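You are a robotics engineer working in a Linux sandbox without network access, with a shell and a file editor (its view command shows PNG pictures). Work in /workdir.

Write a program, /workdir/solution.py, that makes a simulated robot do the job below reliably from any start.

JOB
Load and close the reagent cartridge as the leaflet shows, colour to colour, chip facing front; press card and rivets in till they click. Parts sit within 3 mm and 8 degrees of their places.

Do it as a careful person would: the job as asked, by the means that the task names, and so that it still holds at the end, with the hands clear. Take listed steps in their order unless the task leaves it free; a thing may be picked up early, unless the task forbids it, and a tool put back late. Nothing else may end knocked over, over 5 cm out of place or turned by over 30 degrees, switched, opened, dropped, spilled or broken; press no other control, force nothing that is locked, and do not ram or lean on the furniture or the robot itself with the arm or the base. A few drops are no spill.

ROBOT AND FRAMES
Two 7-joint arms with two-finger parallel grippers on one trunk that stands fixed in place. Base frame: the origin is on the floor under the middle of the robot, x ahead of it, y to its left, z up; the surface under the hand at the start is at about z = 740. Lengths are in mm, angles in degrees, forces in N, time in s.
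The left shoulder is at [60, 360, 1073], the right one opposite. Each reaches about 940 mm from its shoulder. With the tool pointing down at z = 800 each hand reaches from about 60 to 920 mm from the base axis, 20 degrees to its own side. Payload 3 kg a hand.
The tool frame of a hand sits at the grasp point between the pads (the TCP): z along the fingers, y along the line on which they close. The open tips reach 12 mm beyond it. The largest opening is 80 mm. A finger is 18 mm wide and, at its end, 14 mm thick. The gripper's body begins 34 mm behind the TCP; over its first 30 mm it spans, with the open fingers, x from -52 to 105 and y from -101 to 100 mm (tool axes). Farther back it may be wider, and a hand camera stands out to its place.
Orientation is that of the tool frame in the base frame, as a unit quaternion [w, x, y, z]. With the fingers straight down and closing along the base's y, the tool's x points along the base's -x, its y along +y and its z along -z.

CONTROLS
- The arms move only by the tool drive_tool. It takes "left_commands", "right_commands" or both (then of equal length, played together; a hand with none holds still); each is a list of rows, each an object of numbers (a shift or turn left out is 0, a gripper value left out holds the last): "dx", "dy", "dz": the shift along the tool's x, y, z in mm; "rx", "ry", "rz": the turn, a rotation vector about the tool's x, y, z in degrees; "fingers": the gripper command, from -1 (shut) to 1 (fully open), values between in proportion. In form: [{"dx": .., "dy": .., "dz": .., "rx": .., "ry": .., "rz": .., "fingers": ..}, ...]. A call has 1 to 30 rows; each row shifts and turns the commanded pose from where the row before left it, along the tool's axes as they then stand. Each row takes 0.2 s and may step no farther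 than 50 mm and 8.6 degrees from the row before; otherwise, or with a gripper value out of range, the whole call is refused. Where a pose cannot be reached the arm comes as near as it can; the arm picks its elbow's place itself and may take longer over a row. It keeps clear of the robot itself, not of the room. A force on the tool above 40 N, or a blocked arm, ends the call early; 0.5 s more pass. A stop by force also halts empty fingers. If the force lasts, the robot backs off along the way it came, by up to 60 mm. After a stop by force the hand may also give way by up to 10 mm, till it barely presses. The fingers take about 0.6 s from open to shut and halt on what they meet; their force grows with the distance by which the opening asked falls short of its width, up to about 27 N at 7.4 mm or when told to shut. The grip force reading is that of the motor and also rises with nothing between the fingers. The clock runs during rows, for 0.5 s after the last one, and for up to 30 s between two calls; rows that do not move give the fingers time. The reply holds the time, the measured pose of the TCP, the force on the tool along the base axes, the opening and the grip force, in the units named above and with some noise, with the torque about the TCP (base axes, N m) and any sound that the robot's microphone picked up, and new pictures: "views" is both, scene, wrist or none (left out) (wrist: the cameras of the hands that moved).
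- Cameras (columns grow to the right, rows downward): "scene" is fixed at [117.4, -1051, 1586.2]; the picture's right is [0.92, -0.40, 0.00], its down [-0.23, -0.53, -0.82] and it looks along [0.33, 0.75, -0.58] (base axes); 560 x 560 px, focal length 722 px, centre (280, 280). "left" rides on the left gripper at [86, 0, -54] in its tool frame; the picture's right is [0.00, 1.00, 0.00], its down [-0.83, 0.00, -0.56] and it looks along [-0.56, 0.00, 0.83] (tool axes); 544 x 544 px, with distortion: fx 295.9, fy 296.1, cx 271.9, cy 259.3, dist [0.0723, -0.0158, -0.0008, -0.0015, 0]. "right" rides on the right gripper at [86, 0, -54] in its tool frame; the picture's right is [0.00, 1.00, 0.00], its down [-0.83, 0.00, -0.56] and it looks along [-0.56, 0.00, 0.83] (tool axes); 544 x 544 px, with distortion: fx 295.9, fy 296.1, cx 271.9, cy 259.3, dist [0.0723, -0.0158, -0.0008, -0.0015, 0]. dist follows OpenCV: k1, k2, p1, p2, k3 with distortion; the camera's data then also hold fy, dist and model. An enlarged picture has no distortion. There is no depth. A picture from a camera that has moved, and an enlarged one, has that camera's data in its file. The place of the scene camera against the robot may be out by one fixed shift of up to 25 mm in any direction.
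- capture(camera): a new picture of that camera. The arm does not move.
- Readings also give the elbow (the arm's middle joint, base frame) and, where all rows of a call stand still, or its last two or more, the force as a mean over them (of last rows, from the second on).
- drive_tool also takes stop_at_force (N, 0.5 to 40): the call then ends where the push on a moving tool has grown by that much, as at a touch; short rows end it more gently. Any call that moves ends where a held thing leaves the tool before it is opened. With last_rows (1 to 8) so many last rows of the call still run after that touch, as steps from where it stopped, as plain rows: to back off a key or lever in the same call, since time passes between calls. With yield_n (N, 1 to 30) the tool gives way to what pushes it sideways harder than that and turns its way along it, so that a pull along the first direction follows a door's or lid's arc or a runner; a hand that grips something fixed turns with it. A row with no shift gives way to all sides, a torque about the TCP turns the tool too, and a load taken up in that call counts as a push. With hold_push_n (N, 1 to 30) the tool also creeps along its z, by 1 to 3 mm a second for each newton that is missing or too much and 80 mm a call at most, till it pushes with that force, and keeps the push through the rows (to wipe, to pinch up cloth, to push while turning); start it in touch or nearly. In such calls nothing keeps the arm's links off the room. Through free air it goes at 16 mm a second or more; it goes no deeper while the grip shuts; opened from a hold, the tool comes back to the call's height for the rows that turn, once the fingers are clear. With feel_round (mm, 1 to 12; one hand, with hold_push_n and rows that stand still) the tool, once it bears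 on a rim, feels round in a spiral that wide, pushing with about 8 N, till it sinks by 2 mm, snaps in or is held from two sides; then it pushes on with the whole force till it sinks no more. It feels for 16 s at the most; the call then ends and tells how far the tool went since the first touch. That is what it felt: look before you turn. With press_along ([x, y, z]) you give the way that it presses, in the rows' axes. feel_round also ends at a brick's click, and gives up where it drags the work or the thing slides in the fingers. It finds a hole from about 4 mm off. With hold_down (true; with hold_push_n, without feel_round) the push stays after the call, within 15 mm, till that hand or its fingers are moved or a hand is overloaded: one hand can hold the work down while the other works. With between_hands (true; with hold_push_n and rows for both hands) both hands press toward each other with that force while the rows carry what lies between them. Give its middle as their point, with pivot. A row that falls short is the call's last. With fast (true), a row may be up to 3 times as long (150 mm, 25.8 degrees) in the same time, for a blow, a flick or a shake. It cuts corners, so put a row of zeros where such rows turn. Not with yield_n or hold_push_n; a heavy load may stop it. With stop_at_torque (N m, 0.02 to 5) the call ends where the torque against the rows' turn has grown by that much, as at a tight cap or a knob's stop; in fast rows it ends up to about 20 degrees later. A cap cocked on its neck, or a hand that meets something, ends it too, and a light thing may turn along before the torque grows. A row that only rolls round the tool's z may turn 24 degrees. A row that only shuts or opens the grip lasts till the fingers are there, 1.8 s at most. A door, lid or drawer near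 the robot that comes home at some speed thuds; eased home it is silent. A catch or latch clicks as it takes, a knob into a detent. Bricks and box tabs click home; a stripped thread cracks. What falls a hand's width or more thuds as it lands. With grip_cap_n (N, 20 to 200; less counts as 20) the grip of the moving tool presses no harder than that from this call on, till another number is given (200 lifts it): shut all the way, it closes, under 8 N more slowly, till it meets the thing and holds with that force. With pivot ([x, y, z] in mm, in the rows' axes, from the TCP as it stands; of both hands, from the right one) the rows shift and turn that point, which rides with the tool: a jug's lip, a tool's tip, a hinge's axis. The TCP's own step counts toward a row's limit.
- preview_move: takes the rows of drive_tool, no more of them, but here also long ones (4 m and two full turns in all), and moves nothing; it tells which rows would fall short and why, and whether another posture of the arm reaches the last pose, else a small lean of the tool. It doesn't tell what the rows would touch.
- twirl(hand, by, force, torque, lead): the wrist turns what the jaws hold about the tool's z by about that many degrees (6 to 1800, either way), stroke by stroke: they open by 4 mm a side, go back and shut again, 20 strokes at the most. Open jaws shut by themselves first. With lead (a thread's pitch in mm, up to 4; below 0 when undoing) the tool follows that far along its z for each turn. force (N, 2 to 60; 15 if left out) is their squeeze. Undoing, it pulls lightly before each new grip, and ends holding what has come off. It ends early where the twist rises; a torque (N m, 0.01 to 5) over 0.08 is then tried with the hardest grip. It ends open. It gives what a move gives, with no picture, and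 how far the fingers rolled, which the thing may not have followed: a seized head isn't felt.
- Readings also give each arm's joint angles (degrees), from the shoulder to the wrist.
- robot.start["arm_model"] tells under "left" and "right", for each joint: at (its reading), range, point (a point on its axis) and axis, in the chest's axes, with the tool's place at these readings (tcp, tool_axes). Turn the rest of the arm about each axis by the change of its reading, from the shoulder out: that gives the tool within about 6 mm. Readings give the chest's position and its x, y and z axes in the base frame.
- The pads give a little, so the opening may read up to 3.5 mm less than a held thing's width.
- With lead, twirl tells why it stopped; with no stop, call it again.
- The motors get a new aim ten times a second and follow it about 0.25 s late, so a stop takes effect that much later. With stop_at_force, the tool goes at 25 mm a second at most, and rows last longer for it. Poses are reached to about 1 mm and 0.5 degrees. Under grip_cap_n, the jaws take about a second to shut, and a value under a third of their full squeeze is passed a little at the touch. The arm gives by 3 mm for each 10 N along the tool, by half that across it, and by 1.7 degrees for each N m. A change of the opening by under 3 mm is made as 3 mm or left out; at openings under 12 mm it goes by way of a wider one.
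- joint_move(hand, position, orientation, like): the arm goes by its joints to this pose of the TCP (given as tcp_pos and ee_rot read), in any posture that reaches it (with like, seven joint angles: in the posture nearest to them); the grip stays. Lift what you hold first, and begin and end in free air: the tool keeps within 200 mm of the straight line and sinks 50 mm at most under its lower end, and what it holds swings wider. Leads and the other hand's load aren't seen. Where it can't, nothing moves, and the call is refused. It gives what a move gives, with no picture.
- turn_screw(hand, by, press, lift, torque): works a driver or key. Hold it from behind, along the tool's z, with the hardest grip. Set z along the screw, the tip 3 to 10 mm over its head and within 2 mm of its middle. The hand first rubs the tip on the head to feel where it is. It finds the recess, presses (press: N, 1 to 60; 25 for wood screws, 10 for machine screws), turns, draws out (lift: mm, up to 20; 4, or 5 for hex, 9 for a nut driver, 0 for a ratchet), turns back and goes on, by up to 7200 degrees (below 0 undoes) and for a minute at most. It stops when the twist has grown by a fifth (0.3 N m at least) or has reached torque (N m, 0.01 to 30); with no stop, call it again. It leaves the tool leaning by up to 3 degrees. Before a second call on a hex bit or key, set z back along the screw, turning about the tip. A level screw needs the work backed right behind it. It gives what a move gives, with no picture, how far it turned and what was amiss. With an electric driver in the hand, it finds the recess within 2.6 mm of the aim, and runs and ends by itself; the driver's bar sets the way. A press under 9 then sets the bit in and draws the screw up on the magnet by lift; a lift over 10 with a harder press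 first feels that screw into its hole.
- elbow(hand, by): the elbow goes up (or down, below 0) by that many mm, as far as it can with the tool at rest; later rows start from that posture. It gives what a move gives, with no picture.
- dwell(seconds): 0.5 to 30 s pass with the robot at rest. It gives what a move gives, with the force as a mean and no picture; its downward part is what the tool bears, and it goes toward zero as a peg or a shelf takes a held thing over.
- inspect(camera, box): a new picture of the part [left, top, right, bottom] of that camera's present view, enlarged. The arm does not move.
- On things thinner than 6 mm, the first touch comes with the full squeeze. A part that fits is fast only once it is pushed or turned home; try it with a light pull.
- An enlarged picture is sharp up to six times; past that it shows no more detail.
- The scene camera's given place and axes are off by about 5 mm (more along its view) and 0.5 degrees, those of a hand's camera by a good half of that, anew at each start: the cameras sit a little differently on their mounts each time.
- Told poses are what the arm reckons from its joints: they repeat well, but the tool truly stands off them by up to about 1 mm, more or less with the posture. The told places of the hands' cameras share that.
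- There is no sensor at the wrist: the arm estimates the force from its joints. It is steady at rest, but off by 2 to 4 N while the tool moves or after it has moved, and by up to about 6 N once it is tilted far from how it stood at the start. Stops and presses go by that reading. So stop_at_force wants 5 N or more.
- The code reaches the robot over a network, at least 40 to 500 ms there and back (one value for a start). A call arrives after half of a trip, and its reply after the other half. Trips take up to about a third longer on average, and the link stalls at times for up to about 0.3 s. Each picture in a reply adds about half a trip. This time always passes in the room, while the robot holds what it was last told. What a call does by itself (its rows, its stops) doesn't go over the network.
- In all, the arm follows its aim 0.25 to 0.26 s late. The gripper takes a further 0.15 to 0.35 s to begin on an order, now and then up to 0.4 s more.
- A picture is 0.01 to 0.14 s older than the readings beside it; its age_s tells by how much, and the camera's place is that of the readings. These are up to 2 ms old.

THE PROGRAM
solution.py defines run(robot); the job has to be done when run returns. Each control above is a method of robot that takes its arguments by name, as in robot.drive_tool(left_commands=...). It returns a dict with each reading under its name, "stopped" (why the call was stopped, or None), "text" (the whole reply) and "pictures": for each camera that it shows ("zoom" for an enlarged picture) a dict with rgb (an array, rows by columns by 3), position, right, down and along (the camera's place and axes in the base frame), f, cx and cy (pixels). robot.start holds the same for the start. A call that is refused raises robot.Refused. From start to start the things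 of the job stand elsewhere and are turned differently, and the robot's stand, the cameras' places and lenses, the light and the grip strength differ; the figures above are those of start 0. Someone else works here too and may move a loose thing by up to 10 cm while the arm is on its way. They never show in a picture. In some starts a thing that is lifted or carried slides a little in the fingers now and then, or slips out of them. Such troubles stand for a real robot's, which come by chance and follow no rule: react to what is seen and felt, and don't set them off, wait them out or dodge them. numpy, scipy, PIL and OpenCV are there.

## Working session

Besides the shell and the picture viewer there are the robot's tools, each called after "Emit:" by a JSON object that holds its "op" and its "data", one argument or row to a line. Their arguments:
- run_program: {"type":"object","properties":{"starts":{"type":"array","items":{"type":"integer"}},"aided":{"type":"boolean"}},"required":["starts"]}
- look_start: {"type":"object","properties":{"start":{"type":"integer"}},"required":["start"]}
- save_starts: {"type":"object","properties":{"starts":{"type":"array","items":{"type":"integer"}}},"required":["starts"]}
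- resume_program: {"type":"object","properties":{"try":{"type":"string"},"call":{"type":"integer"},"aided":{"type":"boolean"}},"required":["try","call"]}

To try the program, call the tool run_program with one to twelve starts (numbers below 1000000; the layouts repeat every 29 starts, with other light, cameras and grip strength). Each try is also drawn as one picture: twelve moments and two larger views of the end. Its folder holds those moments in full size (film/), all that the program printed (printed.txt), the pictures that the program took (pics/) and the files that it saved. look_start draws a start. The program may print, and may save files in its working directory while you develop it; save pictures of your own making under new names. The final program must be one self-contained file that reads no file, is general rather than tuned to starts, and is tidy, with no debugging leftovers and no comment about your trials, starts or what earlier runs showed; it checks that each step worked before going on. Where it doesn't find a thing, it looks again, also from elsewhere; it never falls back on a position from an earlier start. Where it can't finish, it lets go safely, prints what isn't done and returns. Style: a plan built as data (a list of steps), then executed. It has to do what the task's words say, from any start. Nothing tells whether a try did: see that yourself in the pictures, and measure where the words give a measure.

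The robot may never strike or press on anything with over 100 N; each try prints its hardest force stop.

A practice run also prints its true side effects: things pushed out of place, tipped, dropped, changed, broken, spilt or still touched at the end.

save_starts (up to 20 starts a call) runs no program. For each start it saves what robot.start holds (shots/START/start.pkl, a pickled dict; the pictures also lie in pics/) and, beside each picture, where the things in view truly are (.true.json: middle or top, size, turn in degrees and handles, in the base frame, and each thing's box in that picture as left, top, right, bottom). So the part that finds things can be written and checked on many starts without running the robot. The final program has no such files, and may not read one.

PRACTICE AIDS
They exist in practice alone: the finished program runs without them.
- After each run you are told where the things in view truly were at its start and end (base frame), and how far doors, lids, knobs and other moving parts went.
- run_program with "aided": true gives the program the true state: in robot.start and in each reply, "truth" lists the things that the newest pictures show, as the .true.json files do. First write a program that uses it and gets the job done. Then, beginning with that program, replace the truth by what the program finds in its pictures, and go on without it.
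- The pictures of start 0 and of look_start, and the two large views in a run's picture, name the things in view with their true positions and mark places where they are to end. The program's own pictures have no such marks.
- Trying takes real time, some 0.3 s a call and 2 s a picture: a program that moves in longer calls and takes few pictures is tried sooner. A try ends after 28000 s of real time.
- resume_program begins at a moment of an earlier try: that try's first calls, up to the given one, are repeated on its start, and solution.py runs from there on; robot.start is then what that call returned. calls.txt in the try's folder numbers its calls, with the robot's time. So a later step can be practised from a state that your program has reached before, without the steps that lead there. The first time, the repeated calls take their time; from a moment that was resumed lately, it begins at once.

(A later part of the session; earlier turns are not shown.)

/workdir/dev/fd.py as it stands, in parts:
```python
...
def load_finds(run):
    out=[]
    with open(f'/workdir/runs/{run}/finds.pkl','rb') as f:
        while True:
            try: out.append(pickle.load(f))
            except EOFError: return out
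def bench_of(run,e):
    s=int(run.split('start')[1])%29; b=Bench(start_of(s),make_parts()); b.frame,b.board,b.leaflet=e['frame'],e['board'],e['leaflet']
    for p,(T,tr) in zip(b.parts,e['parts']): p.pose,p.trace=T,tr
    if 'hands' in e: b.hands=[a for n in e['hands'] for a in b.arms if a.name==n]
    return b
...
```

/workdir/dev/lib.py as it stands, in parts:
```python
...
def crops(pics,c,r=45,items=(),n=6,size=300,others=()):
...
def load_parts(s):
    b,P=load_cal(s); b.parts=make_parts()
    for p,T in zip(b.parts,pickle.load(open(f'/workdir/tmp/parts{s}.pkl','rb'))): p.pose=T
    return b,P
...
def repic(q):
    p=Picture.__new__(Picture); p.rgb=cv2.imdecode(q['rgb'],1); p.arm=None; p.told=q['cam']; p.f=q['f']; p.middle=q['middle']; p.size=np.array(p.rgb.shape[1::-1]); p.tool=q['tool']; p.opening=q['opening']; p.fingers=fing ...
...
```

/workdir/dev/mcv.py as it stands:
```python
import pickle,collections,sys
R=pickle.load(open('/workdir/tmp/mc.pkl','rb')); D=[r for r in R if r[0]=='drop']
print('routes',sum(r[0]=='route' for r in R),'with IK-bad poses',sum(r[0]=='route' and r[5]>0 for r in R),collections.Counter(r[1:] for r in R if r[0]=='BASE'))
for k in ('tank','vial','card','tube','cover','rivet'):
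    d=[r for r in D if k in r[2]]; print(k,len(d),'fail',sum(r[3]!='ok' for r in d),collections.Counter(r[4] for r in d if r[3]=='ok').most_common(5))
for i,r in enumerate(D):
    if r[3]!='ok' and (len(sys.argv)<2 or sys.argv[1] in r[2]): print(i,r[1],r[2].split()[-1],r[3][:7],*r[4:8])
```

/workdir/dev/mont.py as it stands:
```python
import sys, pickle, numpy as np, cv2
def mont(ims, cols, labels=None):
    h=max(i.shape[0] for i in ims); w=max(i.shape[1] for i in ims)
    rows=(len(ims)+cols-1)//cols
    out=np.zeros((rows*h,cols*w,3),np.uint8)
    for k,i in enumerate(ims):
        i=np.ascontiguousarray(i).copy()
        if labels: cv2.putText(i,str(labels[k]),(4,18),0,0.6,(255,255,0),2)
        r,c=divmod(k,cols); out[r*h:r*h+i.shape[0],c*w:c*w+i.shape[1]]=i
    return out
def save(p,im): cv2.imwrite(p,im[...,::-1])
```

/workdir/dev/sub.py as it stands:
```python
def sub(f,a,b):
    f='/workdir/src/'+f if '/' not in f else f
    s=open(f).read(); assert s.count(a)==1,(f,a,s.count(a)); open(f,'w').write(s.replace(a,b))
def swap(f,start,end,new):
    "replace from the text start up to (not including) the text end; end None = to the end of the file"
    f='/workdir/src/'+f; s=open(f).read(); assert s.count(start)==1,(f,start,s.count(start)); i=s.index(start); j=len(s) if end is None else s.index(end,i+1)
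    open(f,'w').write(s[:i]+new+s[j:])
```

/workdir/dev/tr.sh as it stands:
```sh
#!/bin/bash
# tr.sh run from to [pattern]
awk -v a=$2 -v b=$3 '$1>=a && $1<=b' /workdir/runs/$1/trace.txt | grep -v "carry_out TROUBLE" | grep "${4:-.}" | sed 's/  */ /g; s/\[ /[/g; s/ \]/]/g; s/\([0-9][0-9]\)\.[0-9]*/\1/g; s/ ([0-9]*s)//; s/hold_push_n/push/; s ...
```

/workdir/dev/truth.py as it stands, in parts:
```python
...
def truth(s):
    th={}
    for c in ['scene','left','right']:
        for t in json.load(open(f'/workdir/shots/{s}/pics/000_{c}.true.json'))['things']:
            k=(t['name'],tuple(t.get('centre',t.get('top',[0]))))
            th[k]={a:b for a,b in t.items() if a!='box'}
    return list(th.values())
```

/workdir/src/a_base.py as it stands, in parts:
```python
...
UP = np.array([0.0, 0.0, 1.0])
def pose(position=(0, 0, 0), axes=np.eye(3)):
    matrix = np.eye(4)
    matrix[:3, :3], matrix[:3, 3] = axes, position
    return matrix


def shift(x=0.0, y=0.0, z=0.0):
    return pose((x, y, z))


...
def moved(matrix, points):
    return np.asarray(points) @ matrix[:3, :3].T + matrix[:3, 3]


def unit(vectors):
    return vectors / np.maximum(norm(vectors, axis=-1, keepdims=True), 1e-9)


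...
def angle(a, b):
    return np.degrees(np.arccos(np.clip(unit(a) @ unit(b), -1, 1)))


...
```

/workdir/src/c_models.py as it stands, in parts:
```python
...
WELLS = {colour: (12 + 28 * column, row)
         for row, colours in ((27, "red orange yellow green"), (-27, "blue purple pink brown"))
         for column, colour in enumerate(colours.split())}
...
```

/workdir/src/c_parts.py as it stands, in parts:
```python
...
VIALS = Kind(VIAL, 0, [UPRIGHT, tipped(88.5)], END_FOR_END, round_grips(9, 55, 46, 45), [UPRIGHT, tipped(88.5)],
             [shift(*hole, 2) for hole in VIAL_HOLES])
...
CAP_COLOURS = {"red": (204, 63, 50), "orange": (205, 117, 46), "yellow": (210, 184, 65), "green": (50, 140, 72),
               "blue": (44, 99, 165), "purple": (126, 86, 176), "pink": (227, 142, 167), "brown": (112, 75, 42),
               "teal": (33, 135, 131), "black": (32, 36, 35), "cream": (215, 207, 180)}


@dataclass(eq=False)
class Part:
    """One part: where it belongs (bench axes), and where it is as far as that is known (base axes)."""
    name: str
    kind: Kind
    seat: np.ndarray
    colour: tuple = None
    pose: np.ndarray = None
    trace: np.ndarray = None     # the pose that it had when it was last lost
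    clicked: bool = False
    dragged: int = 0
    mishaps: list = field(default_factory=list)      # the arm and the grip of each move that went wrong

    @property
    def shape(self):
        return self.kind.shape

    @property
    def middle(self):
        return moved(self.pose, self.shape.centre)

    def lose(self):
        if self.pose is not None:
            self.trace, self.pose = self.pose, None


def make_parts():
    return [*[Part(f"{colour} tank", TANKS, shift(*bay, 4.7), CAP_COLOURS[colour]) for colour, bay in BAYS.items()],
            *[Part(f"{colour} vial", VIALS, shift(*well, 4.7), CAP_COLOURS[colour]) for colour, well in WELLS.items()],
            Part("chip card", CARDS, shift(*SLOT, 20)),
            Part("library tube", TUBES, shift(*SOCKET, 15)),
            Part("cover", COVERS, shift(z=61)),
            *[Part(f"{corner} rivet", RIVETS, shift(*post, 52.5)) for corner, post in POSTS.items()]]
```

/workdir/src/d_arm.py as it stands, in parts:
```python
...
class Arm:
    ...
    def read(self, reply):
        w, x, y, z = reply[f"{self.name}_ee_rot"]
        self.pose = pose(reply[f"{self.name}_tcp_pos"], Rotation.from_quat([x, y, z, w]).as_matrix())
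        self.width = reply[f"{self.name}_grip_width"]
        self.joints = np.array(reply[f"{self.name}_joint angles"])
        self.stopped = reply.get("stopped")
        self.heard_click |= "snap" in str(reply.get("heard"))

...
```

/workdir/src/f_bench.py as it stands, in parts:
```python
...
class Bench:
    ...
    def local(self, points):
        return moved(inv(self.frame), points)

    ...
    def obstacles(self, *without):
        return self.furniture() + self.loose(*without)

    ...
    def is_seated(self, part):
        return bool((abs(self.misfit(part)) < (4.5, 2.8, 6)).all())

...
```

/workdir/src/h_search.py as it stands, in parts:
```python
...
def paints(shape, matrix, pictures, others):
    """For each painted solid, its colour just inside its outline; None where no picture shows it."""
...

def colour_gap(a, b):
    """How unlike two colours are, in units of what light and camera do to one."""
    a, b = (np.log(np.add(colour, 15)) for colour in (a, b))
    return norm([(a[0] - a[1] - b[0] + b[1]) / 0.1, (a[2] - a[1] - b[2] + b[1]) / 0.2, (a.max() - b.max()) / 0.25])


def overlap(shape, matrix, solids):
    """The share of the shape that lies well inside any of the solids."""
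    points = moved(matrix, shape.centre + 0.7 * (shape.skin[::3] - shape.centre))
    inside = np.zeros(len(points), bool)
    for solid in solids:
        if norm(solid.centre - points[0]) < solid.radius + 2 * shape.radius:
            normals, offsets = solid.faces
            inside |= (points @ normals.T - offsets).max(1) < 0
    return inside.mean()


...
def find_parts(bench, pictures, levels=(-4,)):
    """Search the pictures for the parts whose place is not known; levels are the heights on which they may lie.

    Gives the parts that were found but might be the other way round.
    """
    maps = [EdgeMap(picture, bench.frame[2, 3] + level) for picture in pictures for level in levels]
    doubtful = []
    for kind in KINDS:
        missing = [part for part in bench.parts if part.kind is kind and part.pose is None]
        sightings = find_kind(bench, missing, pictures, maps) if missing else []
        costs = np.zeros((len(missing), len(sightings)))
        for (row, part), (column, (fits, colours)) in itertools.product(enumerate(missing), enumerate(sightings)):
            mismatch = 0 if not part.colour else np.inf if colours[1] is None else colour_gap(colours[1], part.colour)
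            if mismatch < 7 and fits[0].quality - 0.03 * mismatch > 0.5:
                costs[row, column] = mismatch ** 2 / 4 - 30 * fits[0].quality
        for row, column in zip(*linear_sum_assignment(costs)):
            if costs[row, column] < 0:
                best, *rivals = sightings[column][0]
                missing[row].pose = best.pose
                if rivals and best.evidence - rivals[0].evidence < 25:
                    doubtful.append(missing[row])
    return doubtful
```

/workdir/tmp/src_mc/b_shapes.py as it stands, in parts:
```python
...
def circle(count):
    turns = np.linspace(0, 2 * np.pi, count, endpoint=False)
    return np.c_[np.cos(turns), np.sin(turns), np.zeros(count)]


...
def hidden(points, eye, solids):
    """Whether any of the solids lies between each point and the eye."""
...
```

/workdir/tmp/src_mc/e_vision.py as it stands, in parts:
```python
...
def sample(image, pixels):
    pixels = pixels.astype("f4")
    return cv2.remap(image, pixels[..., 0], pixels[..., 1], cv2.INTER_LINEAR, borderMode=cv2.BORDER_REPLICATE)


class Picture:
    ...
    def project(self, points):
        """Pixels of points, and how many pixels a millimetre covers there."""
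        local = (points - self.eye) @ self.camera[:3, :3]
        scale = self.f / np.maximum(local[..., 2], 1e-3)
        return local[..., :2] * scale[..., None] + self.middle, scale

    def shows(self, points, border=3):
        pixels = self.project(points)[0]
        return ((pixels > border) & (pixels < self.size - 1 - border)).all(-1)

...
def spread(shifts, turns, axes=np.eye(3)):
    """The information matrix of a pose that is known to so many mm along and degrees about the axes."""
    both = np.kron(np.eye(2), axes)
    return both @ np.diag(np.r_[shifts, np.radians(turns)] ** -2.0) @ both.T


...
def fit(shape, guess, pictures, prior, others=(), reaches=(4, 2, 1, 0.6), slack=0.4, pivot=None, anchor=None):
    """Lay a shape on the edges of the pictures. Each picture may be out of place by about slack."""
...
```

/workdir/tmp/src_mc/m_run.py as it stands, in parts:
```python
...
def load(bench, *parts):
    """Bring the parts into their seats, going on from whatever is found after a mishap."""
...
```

Emit:
{"op": "run_program", "data": {
  "starts": [36,38,39,15,19,52,24,25,27,34,45,57],
  "aided": true
}}

```text
start 36: the simulator could not run this start; take another

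start 38: the simulator could not run this start; take another

start 39: the simulator could not run this start; take another

start 15: the simulator could not run this start; take another

start 19: the simulator could not run this start; take another

start 52: the simulator could not run this start; take another

start 24: the simulator could not run this start; take another

start 25: the simulator could not run this start; take another

start 27: the program ran to its end; ended at 1277 s after 529 calls; force stops 1, the hardest at 40 N; side effects: none; picture: runs/026_start27/film.png
truly, at the start (base frame, mm): red reagent vial middle [649.0, -349.0, 775.0], turned 52.0 degrees; orange reagent vial middle [556.0, -329.0, 777.0], turned -95.0 degrees; yellow reagent vial middle [745.0, -217.0, 775.0], turned 45.0 degrees; green reagent vial middle [531.0, -497.0, 767.0], turned -33.0 degrees; blue reagent vial middle [645.0, -285.0, 775.0], turned 15.0 degrees; purple reagent vial middle [599.0, -509.0, 767.0], turned -82.0 degrees; pink reagent vial middle [621.0, -473.0, 767.0], turned 44.0 degrees; brown reagent vial middle [690.0, -324.0, 775.0], turned -82.0 degrees; teal buffer tank middle [767.0, 174.0, 775.0], turned -163.0 degrees; black buffer tank middle [687.0, 65.0, 775.0], turned -95.0 degrees; cream buffer tank middle [663.0, 137.0, 775.0], turned -74.0 degrees; white pooled library tube middle [592.0, 73.0, 772.0], turned -95.0 degrees; cartridge cover middle [529.0, -102.0, 760.0], turned -95.0 degrees; green chip card middle [599.0, 158.0, 766.0], turned -95.0 degrees; push rivet middle [679.0, 268.0, 749.0], turned -179.0 degrees; push rivet middle [528.0, 267.0, 748.0], turned 36.0 degrees
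truly, at the end (base frame, mm): red reagent vial middle [696.0, -127.0, 780.0], turned 126.0 degrees; orange reagent vial middle [694.0, -155.0, 780.0], turned 175.0 degrees; yellow reagent vial middle [691.0, -183.0, 780.0], turned -23.0 degrees; green reagent vial middle [689.0, -211.0, 780.0], turned 32.0 degrees; blue reagent vial middle [643.0, -122.0, 780.0], turned 22.0 degrees; purple reagent vial middle [640.0, -150.0, 780.0], turned -39.0 degrees; pink reagent vial middle [637.0, -178.0, 780.0], turned -107.0 degrees; brown reagent vial middle [635.0, -206.0, 780.0], turned -21.0 degrees; teal buffer tank middle [693.0, -21.0, 780.0], turned 86.0 degrees; black buffer tank middle [690.0, -55.0, 780.0], turned -95.0 degrees; cream buffer tank middle [686.0, -89.0, 780.0], turned -95.0 degrees; white pooled library tube middle [642.0, -22.0, 785.0], turned 160.0 degrees; cartridge cover middle [671.0, -114.0, 821.0], turned -95.0 degrees; green chip card middle [636.0, -68.0, 786.0], turned -96.0 degrees; push rivet middle [688.0, -236.0, 813.0], turned 166.0 degrees; push rivet middle [721.0, 4.0, 813.0], turned 81.0 degrees
Done: find the cartridge.
Done: find the parts.
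Done: clear the space behind the cartridge.
Done: load the tanks.
Done: load the back row of vials.
Trying again: a move was stopped in row 11 (right hand): the held thing left the tool.
Done: load the front row of vials.
Done: press in the card and load the tube.
Done: check the load.
Done: put on the cover.
Done: press in the rivets.
Done: check the cover and the rivets.
Done: take the hands away.

start 34: the simulator could not run this start; take another

start 45: the simulator could not run this start; take another

start 57: the simulator could not run this start; take another
```

```bash
cd /workdir; ls -d runs/026*; for d in runs/026*; do echo $d $(ls $d | tr '\n' ' ') $(tail -1 $d/trace.txt 2>/dev/null | cut -c1-80); done; df -h . | tail -1; free -m | head -2; du -sh runs; cat tmp/det.log | cut -c1-200; ps aux --sort=-%mem | head -5 | cut -c1-150
```

```text
runs/026_start15
runs/026_start19
runs/026_start24
runs/026_start25
runs/026_start27
runs/026_start34
runs/026_start36
runs/026_start38
runs/026_start39
runs/026_start45
runs/026_start52
runs/026_start57
runs/026_start15 finds.pkl fits.pkl pics printed.txt solution.py trace.txt 126 MOVE teal tank left c0.8 grip 0 tilt 0 0 from [-309.2 -54.1 0.1] t0.0 S
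runs/026_start19 finds.pkl fits.pkl pics printed.txt solution.py trace.txt 144 MOVE orange vial right c0.5 grip 0 tilt 0 0 from [223.5 -95.4 2. ] t0.2 S
runs/026_start24 finds.pkl fits.pkl pics printed.txt solution.py trace.txt 140 fit spot_check VIAL shown 1.00 q 0.96 [-0.3 0.1 -0.1] [-0. -0.1 0.2]
runs/026_start25 finds.pkl fits.pkl pics printed.txt solution.py trace.txt 144 fit spot_check VIAL shown 1.00 q 0.95 [-0.2 0.4 -0.1] [-0. 0.1 -0. ]
runs/026_start27 calls.txt film film.png finds.pkl fits.pkl pics printed.txt solution.py trace.txt 528 inspect [0.7 0.3 0.1] [ 0.7 -0.7 0.8] [ 0.6 -0.3 0.9] [ 0.6 -0.5 0.6] [
runs/026_start34 finds.pkl fits.pkl pics printed.txt solution.py trace.txt 155 MOVE orange vial right c0.6 grip 0 tilt 0 0 from [169. -15.8 0.3] t0.0 S
runs/026_start36 finds.pkl fits.pkl pics printed.txt solution.py trace.txt 123 fit spot_check VIAL shown 1.00 q 0.95 [ 0. -0.1 -0.2] [-0. -0. 0.3]
runs/026_start38 finds.pkl fits.pkl pics printed.txt solution.py trace.txt 128 fit measure_seat CARTRIDGE shown 0.52 q 0.93 [-0.5 0.9 -0.1] [ 0. -0.
runs/026_start39 finds.pkl fits.pkl pics printed.txt solution.py trace.txt 128 fit spot_check TANK shown 1.00 q 0.93 [-0.6 -0.1 -0.3] [-0. 0. 0.1]
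runs/026_start45 finds.pkl fits.pkl pics printed.txt solution.py trace.txt 123 fit spot_check TANK shown 1.00 q 0.84 [ 0.2 -0. -0.8] [-0.2 0.8 0.3]
runs/026_start52 finds.pkl fits.pkl pics printed.txt solution.py trace.txt 135 MOVE red vial left c1.0 grip 0 tilt 0 0 from [ 53.6 -104.5 0.3] t0.1 SE
runs/026_start57 finds.pkl fits.pkl pics printed.txt solution.py trace.txt 129 fit spot_check TANK shown 1.00 q 0.90 [ 0.2 -0.4 -0. ] [-0.2 -0.6 0. ]
/dev/vda        252G  4.0G   78G   5% /
               total        used        free      shared  buff/cache   available
Mem:            3984         350        3621          13         240        3634
2.4G	runs
0 (20s) 
1 (24s) riv? [-426. -220.    0.] t88 q0.53; extra 1 0.83|[(0.51, [-312.0, -212.0, 27.0])]
2 (29s) amb chip card
4 (27s) 
5 (35s) 
8 (35s) amb chip card; riv? [-189. -229.    2.] t102 q0.56; extra 1 0.68|[(0.56, [-52.0, -210.0, 16.0])]
11 (26s) extra 1 0.79|[(0.58, [-220.0, -209.0, 22.0]), (0.55, [-281.0, -209.0, 22.0])]
14 (37s) extra 1 0.78|[(0.51, [-289.0, -209.0, 19.0])]
16 (39s) amb chip card
18 (20s) 
20 (19s) 
23 (19s) 
28 (21s) BAD orange vial e107.6 tilt 88/0 q0.80; BAD brown vial e108.2 tilt 0/89 q0.77
USER       PID %CPU %MEM    VSZ   RSS TTY      STAT START   TIME COMMAND
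root         1  0.4  0.3  65308 13412 ?        S<Ll Jan03   1:28 /process_api --firecracker-init --addr 0.0.0.0:2024 --max-ws-buffer-size 32768 --bloc
agent    10791  0.0  0.1   7112  4232 ?        R    02:36   0:00 ps aux --sort=-%mem
agent    10707  0.0  0.0   6100  3360 ?        S    02:36   0:00 bash /dev/fd/3
```

```bash
cd /workdir && ls -l --time-style=full-iso runs/026*/trace.txt | awk '{print $7,$9}' | cut -c1-8,19-; cat runs/026_start15/printed.txt | tail -3; cat tmp/mc.log | tail -3; ls -l --time-style=full-iso tmp/mc.pkl tmp/det.log; (dmesg 2>/dev/null | tail -5); python3 dev/mcv.py | cut -c1-170
```

```text
02:06:39 runs/026_start15/trace.txt
02:06:37 runs/026_start19/trace.txt
01:22:49 runs/026_start24/trace.txt
01:22:49 runs/026_start25/trace.txt
02:34:35 runs/026_start27/trace.txt
02:06:37 runs/026_start34/trace.txt
01:22:49 runs/026_start36/trace.txt
02:06:37 runs/026_start38/trace.txt
01:22:49 runs/026_start39/trace.txt
01:22:49 runs/026_start45/trace.txt
02:06:38 runs/026_start52/trace.txt
02:04:41 runs/026_start57/trace.txt
Done: find the cartridge.
Done: find the parts.
Done: clear the space behind the cartridge.
-rw-r--r-- 1 agent agent    526 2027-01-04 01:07:43.230745503 +0000 tmp/det.log
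-rw-r--r-- 1 agent agent 378438 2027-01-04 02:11:52.788987578 +0000 tmp/mc.pkl
routes 798 with IK-bad poses 6 Counter()
tank 64 fail 1 [('S', 39), ('hS', 18), ('hhS', 5), ('dhS', 1)]
vial 134 fail 1 [('hS', 53), ('S', 45), ('hhS', 16), ('dhS', 12), ('ohS', 3)]
card 39 fail 1 [('SS', 10), ('hS', 10), ('hSS', 6), ('S', 6), ('dSS', 2)]
tube 39 fail 0 [('hS', 17), ('S', 9), ('dS', 5), ('dhS', 5), ('hhS', 3)]
cover 17 fail 0 [('S', 17)]
rivet 91 fail 0 [('hS', 45), ('S', 37), ('dS', 4), ('hhS', 3), ('dhS', 2)]
0 1 tank no grip  [-122, 111, 20] 0 9
97 14 card loop dddddddd [-114, -73, 3] 90 -1
377 28 vial loop dddddddd [67, -71, 9] 88 -25
```

```bash
cd /workdir && export OMP_NUM_THREADS=1 OPENBLAS_NUM_THREADS=1; cat > tmp/q.py <<'E'
exec(open('/workdir/dev/lib.py').read())
b,P=load_parts(28); pics=P['survey']; rows=[]
for p in b.parts:
    if p.name[:3] in('ora','bro'):
        near=[q for q in pics if q.shows(p.middle)]; oth=b.obstacles(p); c=paints(p.shape,p.pose,near,oth)[1]
        print(p.name,b.local(p.middle),c,[round(colour_gap(c,CAP_COLOURS[k]),1) for k in('orange','brown')],[paints(p.shape,p.pose,[q],oth)[1] for q in near])
        rows.append(np.hstack(crops(near,p.middle,45,n=5,size=220)))
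cv2.imwrite('tmp/a.png',np.vstack(rows)[...,::-1])
E
python3 tmp/q.py | sed 's/array//g; s/, dtype=[a-z0-9]*//g'
```

```text
orange vial [104.31 112.83   0.46] [162. 103.  49.] [np.float64(1.6), np.float64(1.7)] [([153., 108.,  60.]), ([165., 104.,  48.]), ([154.,  99.,  46.])]
brown vial [184.91  46.31  27.3 ] [232.  155.5 113. ] [np.float64(2.8), np.float64(2.8)] [([240. , 154.5, 106.5]), ([232., 158., 123.]), ([209., 113.,  44.])]
```

View /workdir/tmp/a.png

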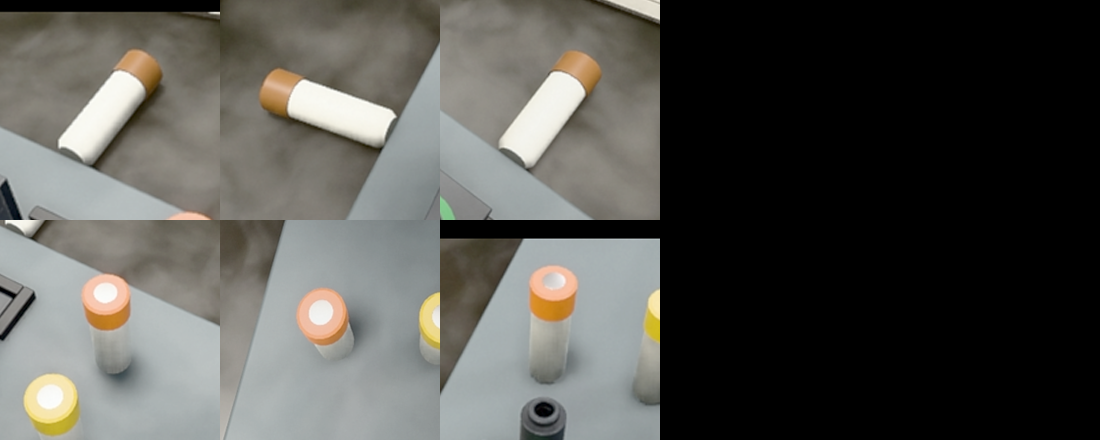

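```bash
cd /workdir && cat src/e_vision.py | sed -n 1,75p; grep -n "def \|^class " src/b_shapes.py; cat dev/truth.py
```

```text
# ---------------------------------------------------------------- pictures

def camera_pose(data):
    axes = np.transpose([data["right"], data["down"], data["along"]])
    return pose(data["position"], Rotation.from_matrix(axes).as_matrix())


def sample(image, pixels):
    pixels = pixels.astype("f4")
    return cv2.remap(image, pixels[..., 0], pixels[..., 1], cv2.INTER_LINEAR, borderMode=cv2.BORDER_REPLICATE)


class Picture:
    """A picture without distortion, and where it was taken from."""

    def __init__(self, data, arm=None):
        self.arm, self.told, self.rgb = arm, camera_pose(data), data["rgb"]
        self.f, self.middle = data["f"], np.array([data["cx"], data["cy"]])
        if np.any(data.get("dist", 0)):
            lens = np.array([[self.f, 0, data["cx"]], [0, data["fy"], data["cy"]], [0, 0, 1]])
            self.rgb = cv2.undistort(self.rgb, lens, np.array(data["dist"]))
        self.size = np.array(self.rgb.shape[1::-1])
        self.tool = self.told @ inv(arm.mount) if arm else None
        self.opening = arm.width if arm else None
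        self.fingers = fingers(self.tool, arm.width) if arm else []

    @property
    def camera(self):
        return self.told @ self.arm.correction if self.arm else self.told

    @property
    def eye(self):
        return self.camera[:3, 3]

    def project(self, points):
        """Pixels of points, and how many pixels a millimetre covers there."""
        local = (points - self.eye) @ self.camera[:3, :3]
        scale = self.f / np.maximum(local[..., 2], 1e-3)
        return local[..., :2] * scale[..., None] + self.middle, scale

    def shows(self, points, border=3):
        pixels = self.project(points)[0]
        return ((pixels > border) & (pixels < self.size - 1 - border)).all(-1)

    @cached_property
    def tones(self):
        """The picture with its dark parts spread out."""
        return cv2.GaussianBlur(np.sqrt(self.rgb.astype("f4") + 12) * 16, (0, 0), 0.8)

    @cached_property
    def grain(self):
        """The change of tone from pixel to pixel where there is no edge."""
        tones = self.tones[::3]
        return 0.25 + float(np.median(norm(tones[:, 2:] - tones[:, :-2], axis=2))) / 2

    def find_edges(self, points, normals, reach):
        """How far each edge lies from its point along the normal (mm), and how clear it is (0 to 1).

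        The outline is first shifted as a whole, so that a point does not settle on a neighbouring edge.
        """
        if not len(points):
            return np.zeros((2, 0))
        pixels, scales = self.project(points)
        scale = float(np.median(scales))
        across = normals @ self.camera[:3, :2]
        stretch = norm(across, axis=1) / scales
        across = unit(across)
        stride = max(0.5, scale / 12)
        count = int(np.ceil(max(reach * scale, 2) / stride))
        steps = np.arange(-count - 3, count + 4)
        lines = pixels[:, None] + stride * steps[:, None] * across[:, None]
        along = across[:, None, ::-1] * [1, -1] * max(1, 0.35 * scale)
        before, middle, after = (sample(self.tones, lines + side * along) for side in (-1, 0, 1))
5:def circle(count):
13:class Solid:
16:    def __init__(self, corners, paint=None, axes=np.eye(3)):
22:    def at(self, matrix):
25:    def bounds(self, normals):
29:    def faces(self):
33:    def roof(self):
40:    def clearance(self, points):
45:    def top(self, places):
50:    def hides(self, points, eye, shrink=0.3):
59:    def silhouette(self, eye, spacing):
75:    def skin(self, spacing):
87:def block(x, y, z, paint=None, rounding=0.0):
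94:def skin(solids, spacing):
103:def turned(profile, paint=None, x=0.0, y=0.0):
109:class Mark:
117:def ring(x, y, z, radius, hole=False):
122:def stroke(start, end, face, count=8):
127:def hidden(points, eye, solids):
143:class Shape:
149:    def at(self, matrix):
153:    def corners(self):
157:    def centre(self):
161:    def radius(self):
165:    def skin(self):
168:    def outline(self, matrix, eye, spacing=None):
import json, pickle, numpy as np
def truth(s):
    th={}
    for c in ['scene','left','right']:
        for t in json.load(open(f'/workdir/shots/{s}/pics/000_{c}.true.json'))['things']:
            k=(t['name'],tuple(t.get('centre',t.get('top',[0]))))
            th[k]={a:b for a,b in t.items() if a!='box'}
    return list(th.values())
```

```bash
cd /workdir && export OMP_NUM_THREADS=1 OPENBLAS_NUM_THREADS=1; sed -n 122,142p src/b_shapes.py; cat > dev/colset.py <<'E'
"yields (tag, bench, pics) of all recorded surveys, parts named by truth"
exec(open('/workdir/dev/lib.py').read())
from truth import truth
def surveys():
    for s in [0,1,2,4,5,8,11,14,16,18,20,23,28]:
        b,P=load_parts(s); yield 'c%d'%s,s,b,P['survey']
    for run in sorted(glob.glob('/workdir/runs/*/finds.pkl')):
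        run=run.split('/')[-2]
        try: F=load_finds(run); e=[e for e in F if 'pics' in e][0]; pl=[e for e in F if 'plan' in e][0]
        except Exception: continue
        yield run,int(run.split('start')[1])%29,bench_of(run,pl),[repic(q) for q in e['pics']]
def named(s,b):
    T=[t for t in truth(s) if 'centre' in t]
    for p in b.parts[:11]:
        if p.pose is None: continue
        t=min(T,key=lambda t:norm(p.middle-t['centre']))
        yield (t['name'].split()[0] if norm(p.middle-t['centre'])<12 else p.name.split()[0]),p
E
cat > tmp/q.py <<'E'
exec(open('/workdir/dev/colset.py').read())
R=[]
for tag,s,b,pics in surveys():
    for name,p in named(s,b):
        near=[q for q in pics if q.shows(p.middle)]; oth=b.obstacles(p); c=paints(p.shape,p.pose,near,oth)[1]; S=[]
        if p.kind is VIALS:
          d=circle(24); cap,body=moved(p.pose,9*d+48*UP),moved(p.pose,8*d+34*UP)
          for q in near:
            f=((d@p.pose[:3,:3].T)*unit(q.eye-cap)).sum(1); ok=(f>.15)&q.shows(cap)&q.shows(body)&~hidden(cap,q.eye,oth+q.fingers)&~hidden(body,q.eye,oth+q.fingers)
            if ok.any(): S.append(np.c_[f[ok],sample(q.rgb,q.project(cap[ok])[0][None])[0],sample(q.rgb,q.project(body[ok])[0][None])[0]])
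        R.append((tag,name,p.name,angle(p.pose[:3,2],UP),c,np.concatenate(S) if S else None))
pickle.dump(R,open('tmp/col.pkl','wb'))
E
time python3 tmp/q.py; cat > tmp/r.py <<'E'
exec(open('/workdir/dev/lib.py').read())
R=pickle.load(open('tmp/col.pkl','rb')); print([r[:3] for r in R if r[1]!=r[2].split()[0]])
for name in WELLS:
    X=[];A=[]
    for r in R:
        if r[1]!=name: continue
        S=r[5]
        if S is None or S[:,0].max()<.3: print('few',r[:2]); continue
        S=S[S[:,0]>max(.25,.6*S[:,0].max())]; t=np.median(np.log((S[:,1:4]+15)/(S[:,4:]+15)),0); X.append([t[0]-t[1],t[2]-t[1],t.max()]); a=np.log(r[4]+15.); A.append([a[0]-a[1],a[2]-a[1],a.max()])
    X=np.array(X); A=np.array(A); print(name.ljust(7),len(X),'rel',np.median(X,0),X.std(0),X.min(0),X.max(0),'abs',np.median(A,0),A.std(0))
E
python3 tmp/r.py
```

```text
def stroke(start, end, face, count=8):
    points = np.linspace(start, end, 2 * count + 1)[1::2]
    return Mark(points, np.tile(unit(points[-1] - points[0]), (count, 1)), np.array(face, float))


def hidden(points, eye, solids):
    """Whether any of the solids lies between each point and the eye."""
    covered = np.zeros(len(points), bool)
    if len(points) and solids:
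        middle = points.mean(0)
        sight = unit(eye - middle)
        offsets = np.array([solid.centre for solid in solids]) - middle
        aside = norm(offsets - np.maximum(offsets @ sight, 0)[:, None] * sight, axis=1)
        spread = norm(points - middle, axis=1).max()
        for solid, distance in zip(solids, aside):
            if distance < solid.radius + spread:
                covered |= solid.hides(points, eye)
    return covered


@dataclass(eq=False)
[('c28', 'brown', 'orange vial'), ('c28', 'orange', 'brown vial')]
red     33 rel [ 1.38 -0.34  0.01] [0.13 0.12 0.05] [ 0.92 -0.47 -0.1 ] [ 1.5  -0.03  0.16] abs [ 1.07 -0.18  5.4 ] [0.2  0.12 0.13]
orange  33 rel [ 0.58 -1.23  0.16] [0.02 0.14 0.06] [ 0.53 -1.44  0.1 ] [ 0.65 -0.82  0.32] abs [ 0.49 -0.53  5.5 ] [0.08 0.23 0.12]
yellow  33 rel [ 0.15 -1.68  0.15] [0.03 0.3  0.04] [-0.04 -1.84  0.02] [ 0.16 -0.07  0.25] abs [ 0.12 -0.77  5.52] [0.03 0.26 0.26]
green   33 rel [-1.22 -0.62 -0.27] [0.12 0.04 0.04] [-1.35 -0.68 -0.31] [-0.73 -0.47 -0.17] abs [-0.81 -0.56  5.11] [0.12 0.07 0.15]
blue    33 rel [-0.97  0.59 -0.05] [0.11 0.02 0.05] [-1.23  0.56 -0.09] [-0.74  0.63  0.1 ] abs [-0.54  0.45  5.36] [0.13 0.04 0.13]
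purple  33 rel [ 0.54  1.01 -0.13] [0.08 0.1  0.04] [ 0.31  0.67 -0.2 ] [0.68 1.18 0.  ] abs [0.33 0.63 5.24] [0.07 0.08 0.14]
pink    33 rel [0.57 0.3  0.11] [0.08 0.05 0.06] [ 0.32  0.14 -0.  ] [0.71 0.4  0.21] abs [0.45 0.15 5.47] [0.06 0.04 0.06]
brown   33 rel [ 0.43 -0.73 -0.49] [0.08 0.17 0.1 ] [-0.01 -0.9  -0.56] [ 0.47 -0.01 -0.01] abs [ 0.36 -0.48  4.97] [0.08 0.13 0.13]
real	0m4.099s
user	0m3.660s
sys	0m0.269s
```

```bash
cd /workdir && export OMP_NUM_THREADS=1 OPENBLAS_NUM_THREADS=1; cat > tmp/r.py <<'E'
exec(open('/workdir/dev/colset.py').read())
R=pickle.load(open('tmp/col.pkl','rb')); out=[]
for name in WELLS:
    X=[];Q=[r for r in R if r[1]==name]
    for r in Q:
        S=r[5]; S=S[S[:,0]>max(.25,.6*S[:,0].max())]; t=np.median(np.log((S[:,1:4]+15)/(S[:,4:]+15)),0); X.append(t)
    X=np.array(X); m=np.median(X,0); print(name,np.exp(m))
    for r,x in zip(Q,X):
        if abs(x-m).max()>.4: print('   ',r[0],round(r[3]),np.exp(x),r[4],r[5][:,0].max().round(2)); out.append((r[0],name))
rows=[]
for tag,s,b,pics in surveys():
    for name,p in named(s,b):
        if (tag,name) in out: rows.append(np.vstack(crops(pics,p.middle,40,[(p.shape,p.pose)],n=3,size=140)))
cv2.imwrite('tmp/a.png',np.hstack(rows)[...,::-1])
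E
python3 tmp/r.py
```

```text
red [1.01 0.25 0.19]
    c16 89 [0.97 0.39 0.37] [179.  58.  46.] 0.99
    026_start24 89 [0.99 0.36 0.3 ] [210.  55.  37.] 0.97
orange [1.18 0.66 0.19]
yellow [1.16 1.   0.19]
    026_start27 0 [0.98 1.02 0.95] [40. 38. 31.] 0.54
green [0.23 0.76 0.42]
    c2 89 [0.35 0.73 0.46] [ 53. 127.  76.] 0.98
blue [0.2  0.53 0.95]
purple [0.55 0.32 0.88]
pink [1.12 0.64 0.85]
brown [0.61 0.4  0.19]
    c28 89 [0.72 0.49 0.3 ] [162. 103.  49.] 0.89
    026_start57 89 [0.97 0.99 0.98] [137. 144. 141.] 0.98
```

View /workdir/tmp/a.png

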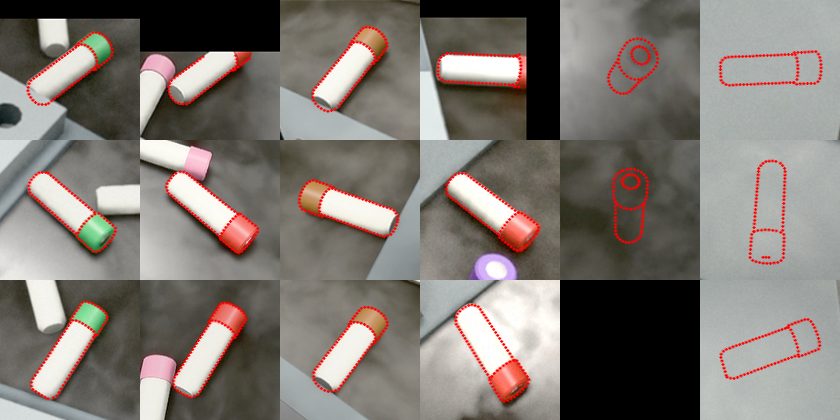

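```bash
cd /workdir && export OMP_NUM_THREADS=1 OPENBLAS_NUM_THREADS=1; cat > tmp/e.py <<'E'
exec(open('/workdir/dev/sub.py').read())
swap('h_search.py','def colour_gap(a, b):','def overlap(','''def vial_tint(matrix, pictures, others):
    """The cap's colour as a share of that of the white body beside it, which has the same light; None if unseen."""
    sides, shares = circle(24), []
    cap, body = moved(matrix, 9 * sides + 48 * UP), moved(matrix, 8 * sides + 35 * UP)
    for picture in pictures:
        seen = (sides @ matrix[:3, :3].T * unit(picture.eye - cap)).sum(1) > 0.3
        for points in (cap, body):
            seen &= picture.shows(points) & ~hidden(points, picture.eye, others + picture.fingers)
        above, below = (sample(picture.rgb, picture.project(points)[0][None])[0] + 15.0 for points in (cap, body))
        shares.extend((above / below)[seen])
    return np.median(shares, axis=0) if len(shares) > 3 else None


def colour_gap(part, colour, tint):
    """How unlike a cap is to that of the part, in units of what light and camera do to it."""
    if tint is not None:
        return norm(tint - CAP_TINTS[part.colour]) / 0.05
    if colour is None:
        return np.inf
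    a, b = (np.log(np.add(rgb, 15)) for rgb in (colour, CAP_COLOURS[part.colour]))
    return norm([(a[0] - a[1] - b[0] + b[1]) / 0.1, (a[2] - a[1] - b[2] + b[1]) / 0.2, (a.max() - b.max()) / 0.25])


''')
swap('h_search.py','        for (row, part), (column, (fits, colours)) in','        for row, column in zip(','''        for column, (fits, colours) in enumerate(sightings):
            tint = vial_tint(fits[0].pose, pictures, bench.obstacles()) if kind is VIALS else None
            for row, part in enumerate(missing):
                mismatch = colour_gap(part, colours[1], tint) if part.colour else 0
                if mismatch < 7 and fits[0].quality - 0.03 * mismatch > 0.5:
                    costs[row, column] = mismatch ** 2 / 4 - 30 * fits[0].quality
''')
sub('c_parts.py','''"cream": (215, 207, 180)}
''','''"cream": (215, 207, 180)}
CAP_TINTS = {"red": (1.0, 0.28, 0.23), "orange": (1.14, 0.66, 0.23), "yellow": (1.12, 0.98, 0.23), "green": (0.26, 0.76, 0.43),
             "blue": (0.23, 0.54, 0.94), "purple": (0.57, 0.35, 0.88), "pink": (1.1, 0.67, 0.86), "brown": (0.63, 0.42, 0.22)}
''')
sub('c_parts.py','    colour: tuple = None','    colour: str = None')
sub('c_parts.py','shift(*bay, 4.7), CAP_COLOURS[colour])','shift(*bay, 4.7), colour)')
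sub('c_parts.py','shift(*well, 4.7), CAP_COLOURS[colour])','shift(*well, 4.7), colour)')
E
python3 tmp/e.py; grep -n "colour_gap\|\.colour" src/*.py | cut -c1-120; cat > tmp/r.py <<'E'
exec(open('/workdir/dev/colset.py').read())
def ev(tag,b,pics,NP,out):
    for name,p in NP:
        if p.kind is not VIALS: continue
        if fit(p.shape,p.pose,[q for q in pics if q.shows(p.middle)],spread([1]*3,[1]*3),b.obstacles(p),slack=.6).quality<.5: continue
        t=vial_tint(p.pose,pics,b.obstacles(*b.parts[3:11]) if out is A else b.obstacles(p))
        if t is None: out.append((tag,name,np.nan,np.nan,b.is_seated(p),t)); continue
        g={k:norm(t-v)/.05 for k,v in CAP_TINTS.items()}; own=g.pop(name); out.append((tag,name,own,min(g.values()),b.is_seated(p),t))
A,B=[],[]
for tag,s,b,pics in surveys(): ev(tag,b,pics,list(named(s,b)),A)
for run in sorted(glob.glob('runs/025*')):
    run=run[5:]
    for e in [e for e in load_finds(run) if 'pics' in e][1::2]:
        b=bench_of(run,e); ev(run+':%d'%e['n'],b,[repic(q) for q in e['pics']],[(p.colour,p) for p in b.parts if p.pose is not None],B)
for X in (A,B):
    o=np.array([x[2:4] for x in X]); print(len(X),'none',np.isnan(o[:,0]).sum(),np.nanpercentile(o,[0,1,50,99,100],axis=0).T)
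    for x in [x for x in X if x[2]>4.2 or x[2]>x[3]-1.5][:14]: print('  ',x[0],x[1],'%.1f %.1f'%x[2:4],*x[4:])
E
time python3 tmp/r.py
```

```text
src/h_search.py:121:def colour_gap(part, colour, tint):
src/h_search.py:124:        return norm(tint - CAP_TINTS[part.colour]) / 0.05
src/h_search.py:127:    a, b = (np.log(np.add(rgb, 15)) for rgb in (colour, CAP_COLOURS[part.colour]))
src/h_search.py:218:                mismatch = colour_gap(part, colours[1], tint) if part.colour else 0
262 none 0 [[ 0.16  0.24  1.06  3.17  4.5 ]
 [ 5.84  5.97  8.06 12.95 13.41]]
   026_start52 orange 4.5 6.0 False [1.34 0.77 0.22]
114 none 18 [[ 0.28  0.71  2.52 10.74 13.44]
 [ 3.21  3.45  8.85 16.9  18.41]]
   025_start12:166 red 4.1 5.0 True [1.14 0.42 0.3 ]
   025_start12:166 orange 3.1 4.3 True [1.22 0.79 0.22]
   025_start12:402 orange 4.1 3.5 True [1.23 0.84 0.22]
   025_start12:402 blue 5.0 9.2 True [0.35 0.68 1.11]
   025_start12:402 purple 6.4 8.8 True [0.74 0.53 1.08]
   025_start12:402 pink 6.1 16.8 True [1.22 0.84 1.08]
   025_start12:402 brown 8.2 6.0 True [0.91 0.65 0.42]
   025_start13:826 blue 5.8 11.3 True [0.24 0.68 1.19]
   025_start13:826 purple 4.4 9.9 True [0.68 0.38 1.07]
   025_start13:826 pink 5.4 16.1 True [1.26 0.72 1.07]
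   025_start21:405 orange 4.0 3.9 True [1.24 0.83 0.22]
   025_start21:405 yellow 9.1 14.3 True [1.38 1.31 0.41]
   025_start21:405 blue 8.6 13.4 True [0.27 0.78 1.29]
   025_start21:405 purple 13.4 10.7 True [0.93 0.64 1.37]
real	0m18.924s
user	0m18.669s
sys	0m0.216s
```

```bash
cd /workdir && export OMP_NUM_THREADS=1 OPENBLAS_NUM_THREADS=1; cat > tmp/e.py <<'E'
exec(open('/workdir/dev/sub.py').read())
swap('h_search.py','def colour_gap(','def overlap(','''def colour_gap(part, colour, tint):
    """How unlike a cap is to that of the part, in units of what light and camera do to it. The tint tells more."""
    if colour is None:
        return np.inf
    a, b = (np.log(np.add(rgb, 15)) for rgb in (colour, CAP_COLOURS[part.colour]))
    plain = norm([(a[0] - a[1] - b[0] + b[1]) / 0.1, (a[2] - a[1] - b[2] + b[1]) / 0.2, (a.max() - b.max()) / 0.25])
    return plain if tint is None else min(plain + 2.5, norm(tint - CAP_TINTS[part.colour]) / 0.05)


''')
E
python3 tmp/e.py; timeout 500 python3 dev/det.py | cut -c1-150; W=170 dev/tr.sh 026_start27 0 600 "stopped\|Force\|40 N\|TROUBLE\|force on\|SHORT\|REFUSED"; grep -n "40 N\|force" runs/026_start27/calls.txt | grep -v "stop_at" | head
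```

```text
0 (21s) 
1 (25s) riv? [-426. -220.    0.] t88 q0.53; extra 1 0.83|[(0.51, [-312.0, -212.0, 27.0])]
2 (27s) amb chip card
4 (24s) 
5 (22s) 
8 (22s) amb chip card; riv? [-189. -229.    2.] t102 q0.56; extra 1 0.68|[(0.56, [-52.0, -210.0, 16.0])]
11 (22s) extra 1 0.79|[(0.58, [-220.0, -209.0, 22.0]), (0.55, [-281.0, -209.0, 22.0])]
14 (30s) extra 1 0.78|[(0.51, [-289.0, -209.0, 19.0])]
16 (35s) amb chip card
18 (20s) 
20 (18s) 
23 (18s) 
28 (22s) 
 180 . [lower] {} [67 26 54] F [0.5, -0.1, 0.8] w 17 touch
 237 aim TROUBLE a move was stopped in row 11 (right hand): the held thing left the tool
 254 . [lower] {} [95 -27 54] F [-0.8, 1.5, 1.8] w 17 touch
 263 . [drag] {push: 7.0} [214 13 29] F [0.0, 2.1, 1.1] w 0.0 the force on the tool passed its limit a
 331 . [lower] {} [-44 -38 65] F [0.3, 1.5, 1.6] w 3.6 touch
```

```bash
cd /workdir && W=200 dev/tr.sh 026_start27 228 282; sed -n 258,266p runs/026_start27/calls.txt | cut -c1-420
```

```text
 229 fit spot_check VIAL shown 0.69 q 0.97 [-0.3 -0.3 0.7] [-0.2 -0.3 -0.1]
 229 misfit [1.3 0.6 0.4]
 229 MOVE pink vial right c0.6 grip 0 tilt 0 0 from [362 -17 -7.9] t0.0 SEAT
 232 fit spot_check VIAL shown 1.00 q 0.97 [-0.3 0.8 0.1] [-0.3 -0. -1.]
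 237 . [aim] {} [198 -47 87] F [-0.7, 0.8, -0.3] w 5.0 the held thing left the tool; the comman
 237 aim TROUBLE a move was stopped in row 11 (right hand): the held thing left the tool
 243 find_parts 2 pics; [(pink vial, [238 -22 7.8] t88)] doubt []
 243 MOVE brown vial right c0.6 grip 0 tilt 0 0 from [206 37 0.1] t0.0 SEAT
 246 fit spot_check VIAL shown 1.00 q 0.98 [-0.2 0.8 -0.] [-0.2 -0.1 -0.2]
 252 grip vial [-0.4 -0. -0.2] [0.1 0. 0.] q 0.81
 252 fit measure_seat CARTRIDGE shown 0.49 q 0.94 [-1.1 0.4 -0.3] [-0. -0. 0.1]
 254 . [lower] {} [95 -27 54] F [-0.8, 1.5, 1.8] w 17 touch
 254 lower True err [0.2 -0.4 0.8] w 17
 258 fit spot_check VIAL shown 0.67 q 0.98 [-0.4 -0.7 0.5] [-0.1 -0.2 -0.]
 258 misfit [1.5 0.2 0.3]
 258 DRAG pink vial right c12 [238 -22 8.1] t88 [295 34 8.1] t88
 261 fit spot_check VIAL shown 1.00 q 0.98 [-0.2 0. 0.] [0. -0. -0.1]
 263 . [drag] {push: 7.0} [214 13 29] F [0.0, 2.1, 1.1] w 0.0 the force on the tool passed its limit a
 268 find_parts 2 pics; [(pink vial, [257 -9.1 7.7] t88)] doubt []
 268 MOVE pink vial right c26 grip 18 tilt 19 19 from [257 -9. 8.1] t88 to [273 -206 7.6] t88
 271 fit spot_check VIAL shown 1.00 q 0.98 [-0.1 0.3 0.1] [0. 0.1 -0.2]
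 277 grip vial [-0.2 -0.1 0.5] [0.1 0.1 -0.2] q 0.79
 279 lower True err [-0.4 0.5 0.3] w 16
258 688.5 s inspect
259 692.1 s drive_tool
260 694.3 s drive_tool
261 694.6 s inspect
262 699.6 s drive_tool
263 704.2 s drive_tool
264 705.5 s drive_tool
265 708.3 s drive_tool
266 708.6 s inspect
```

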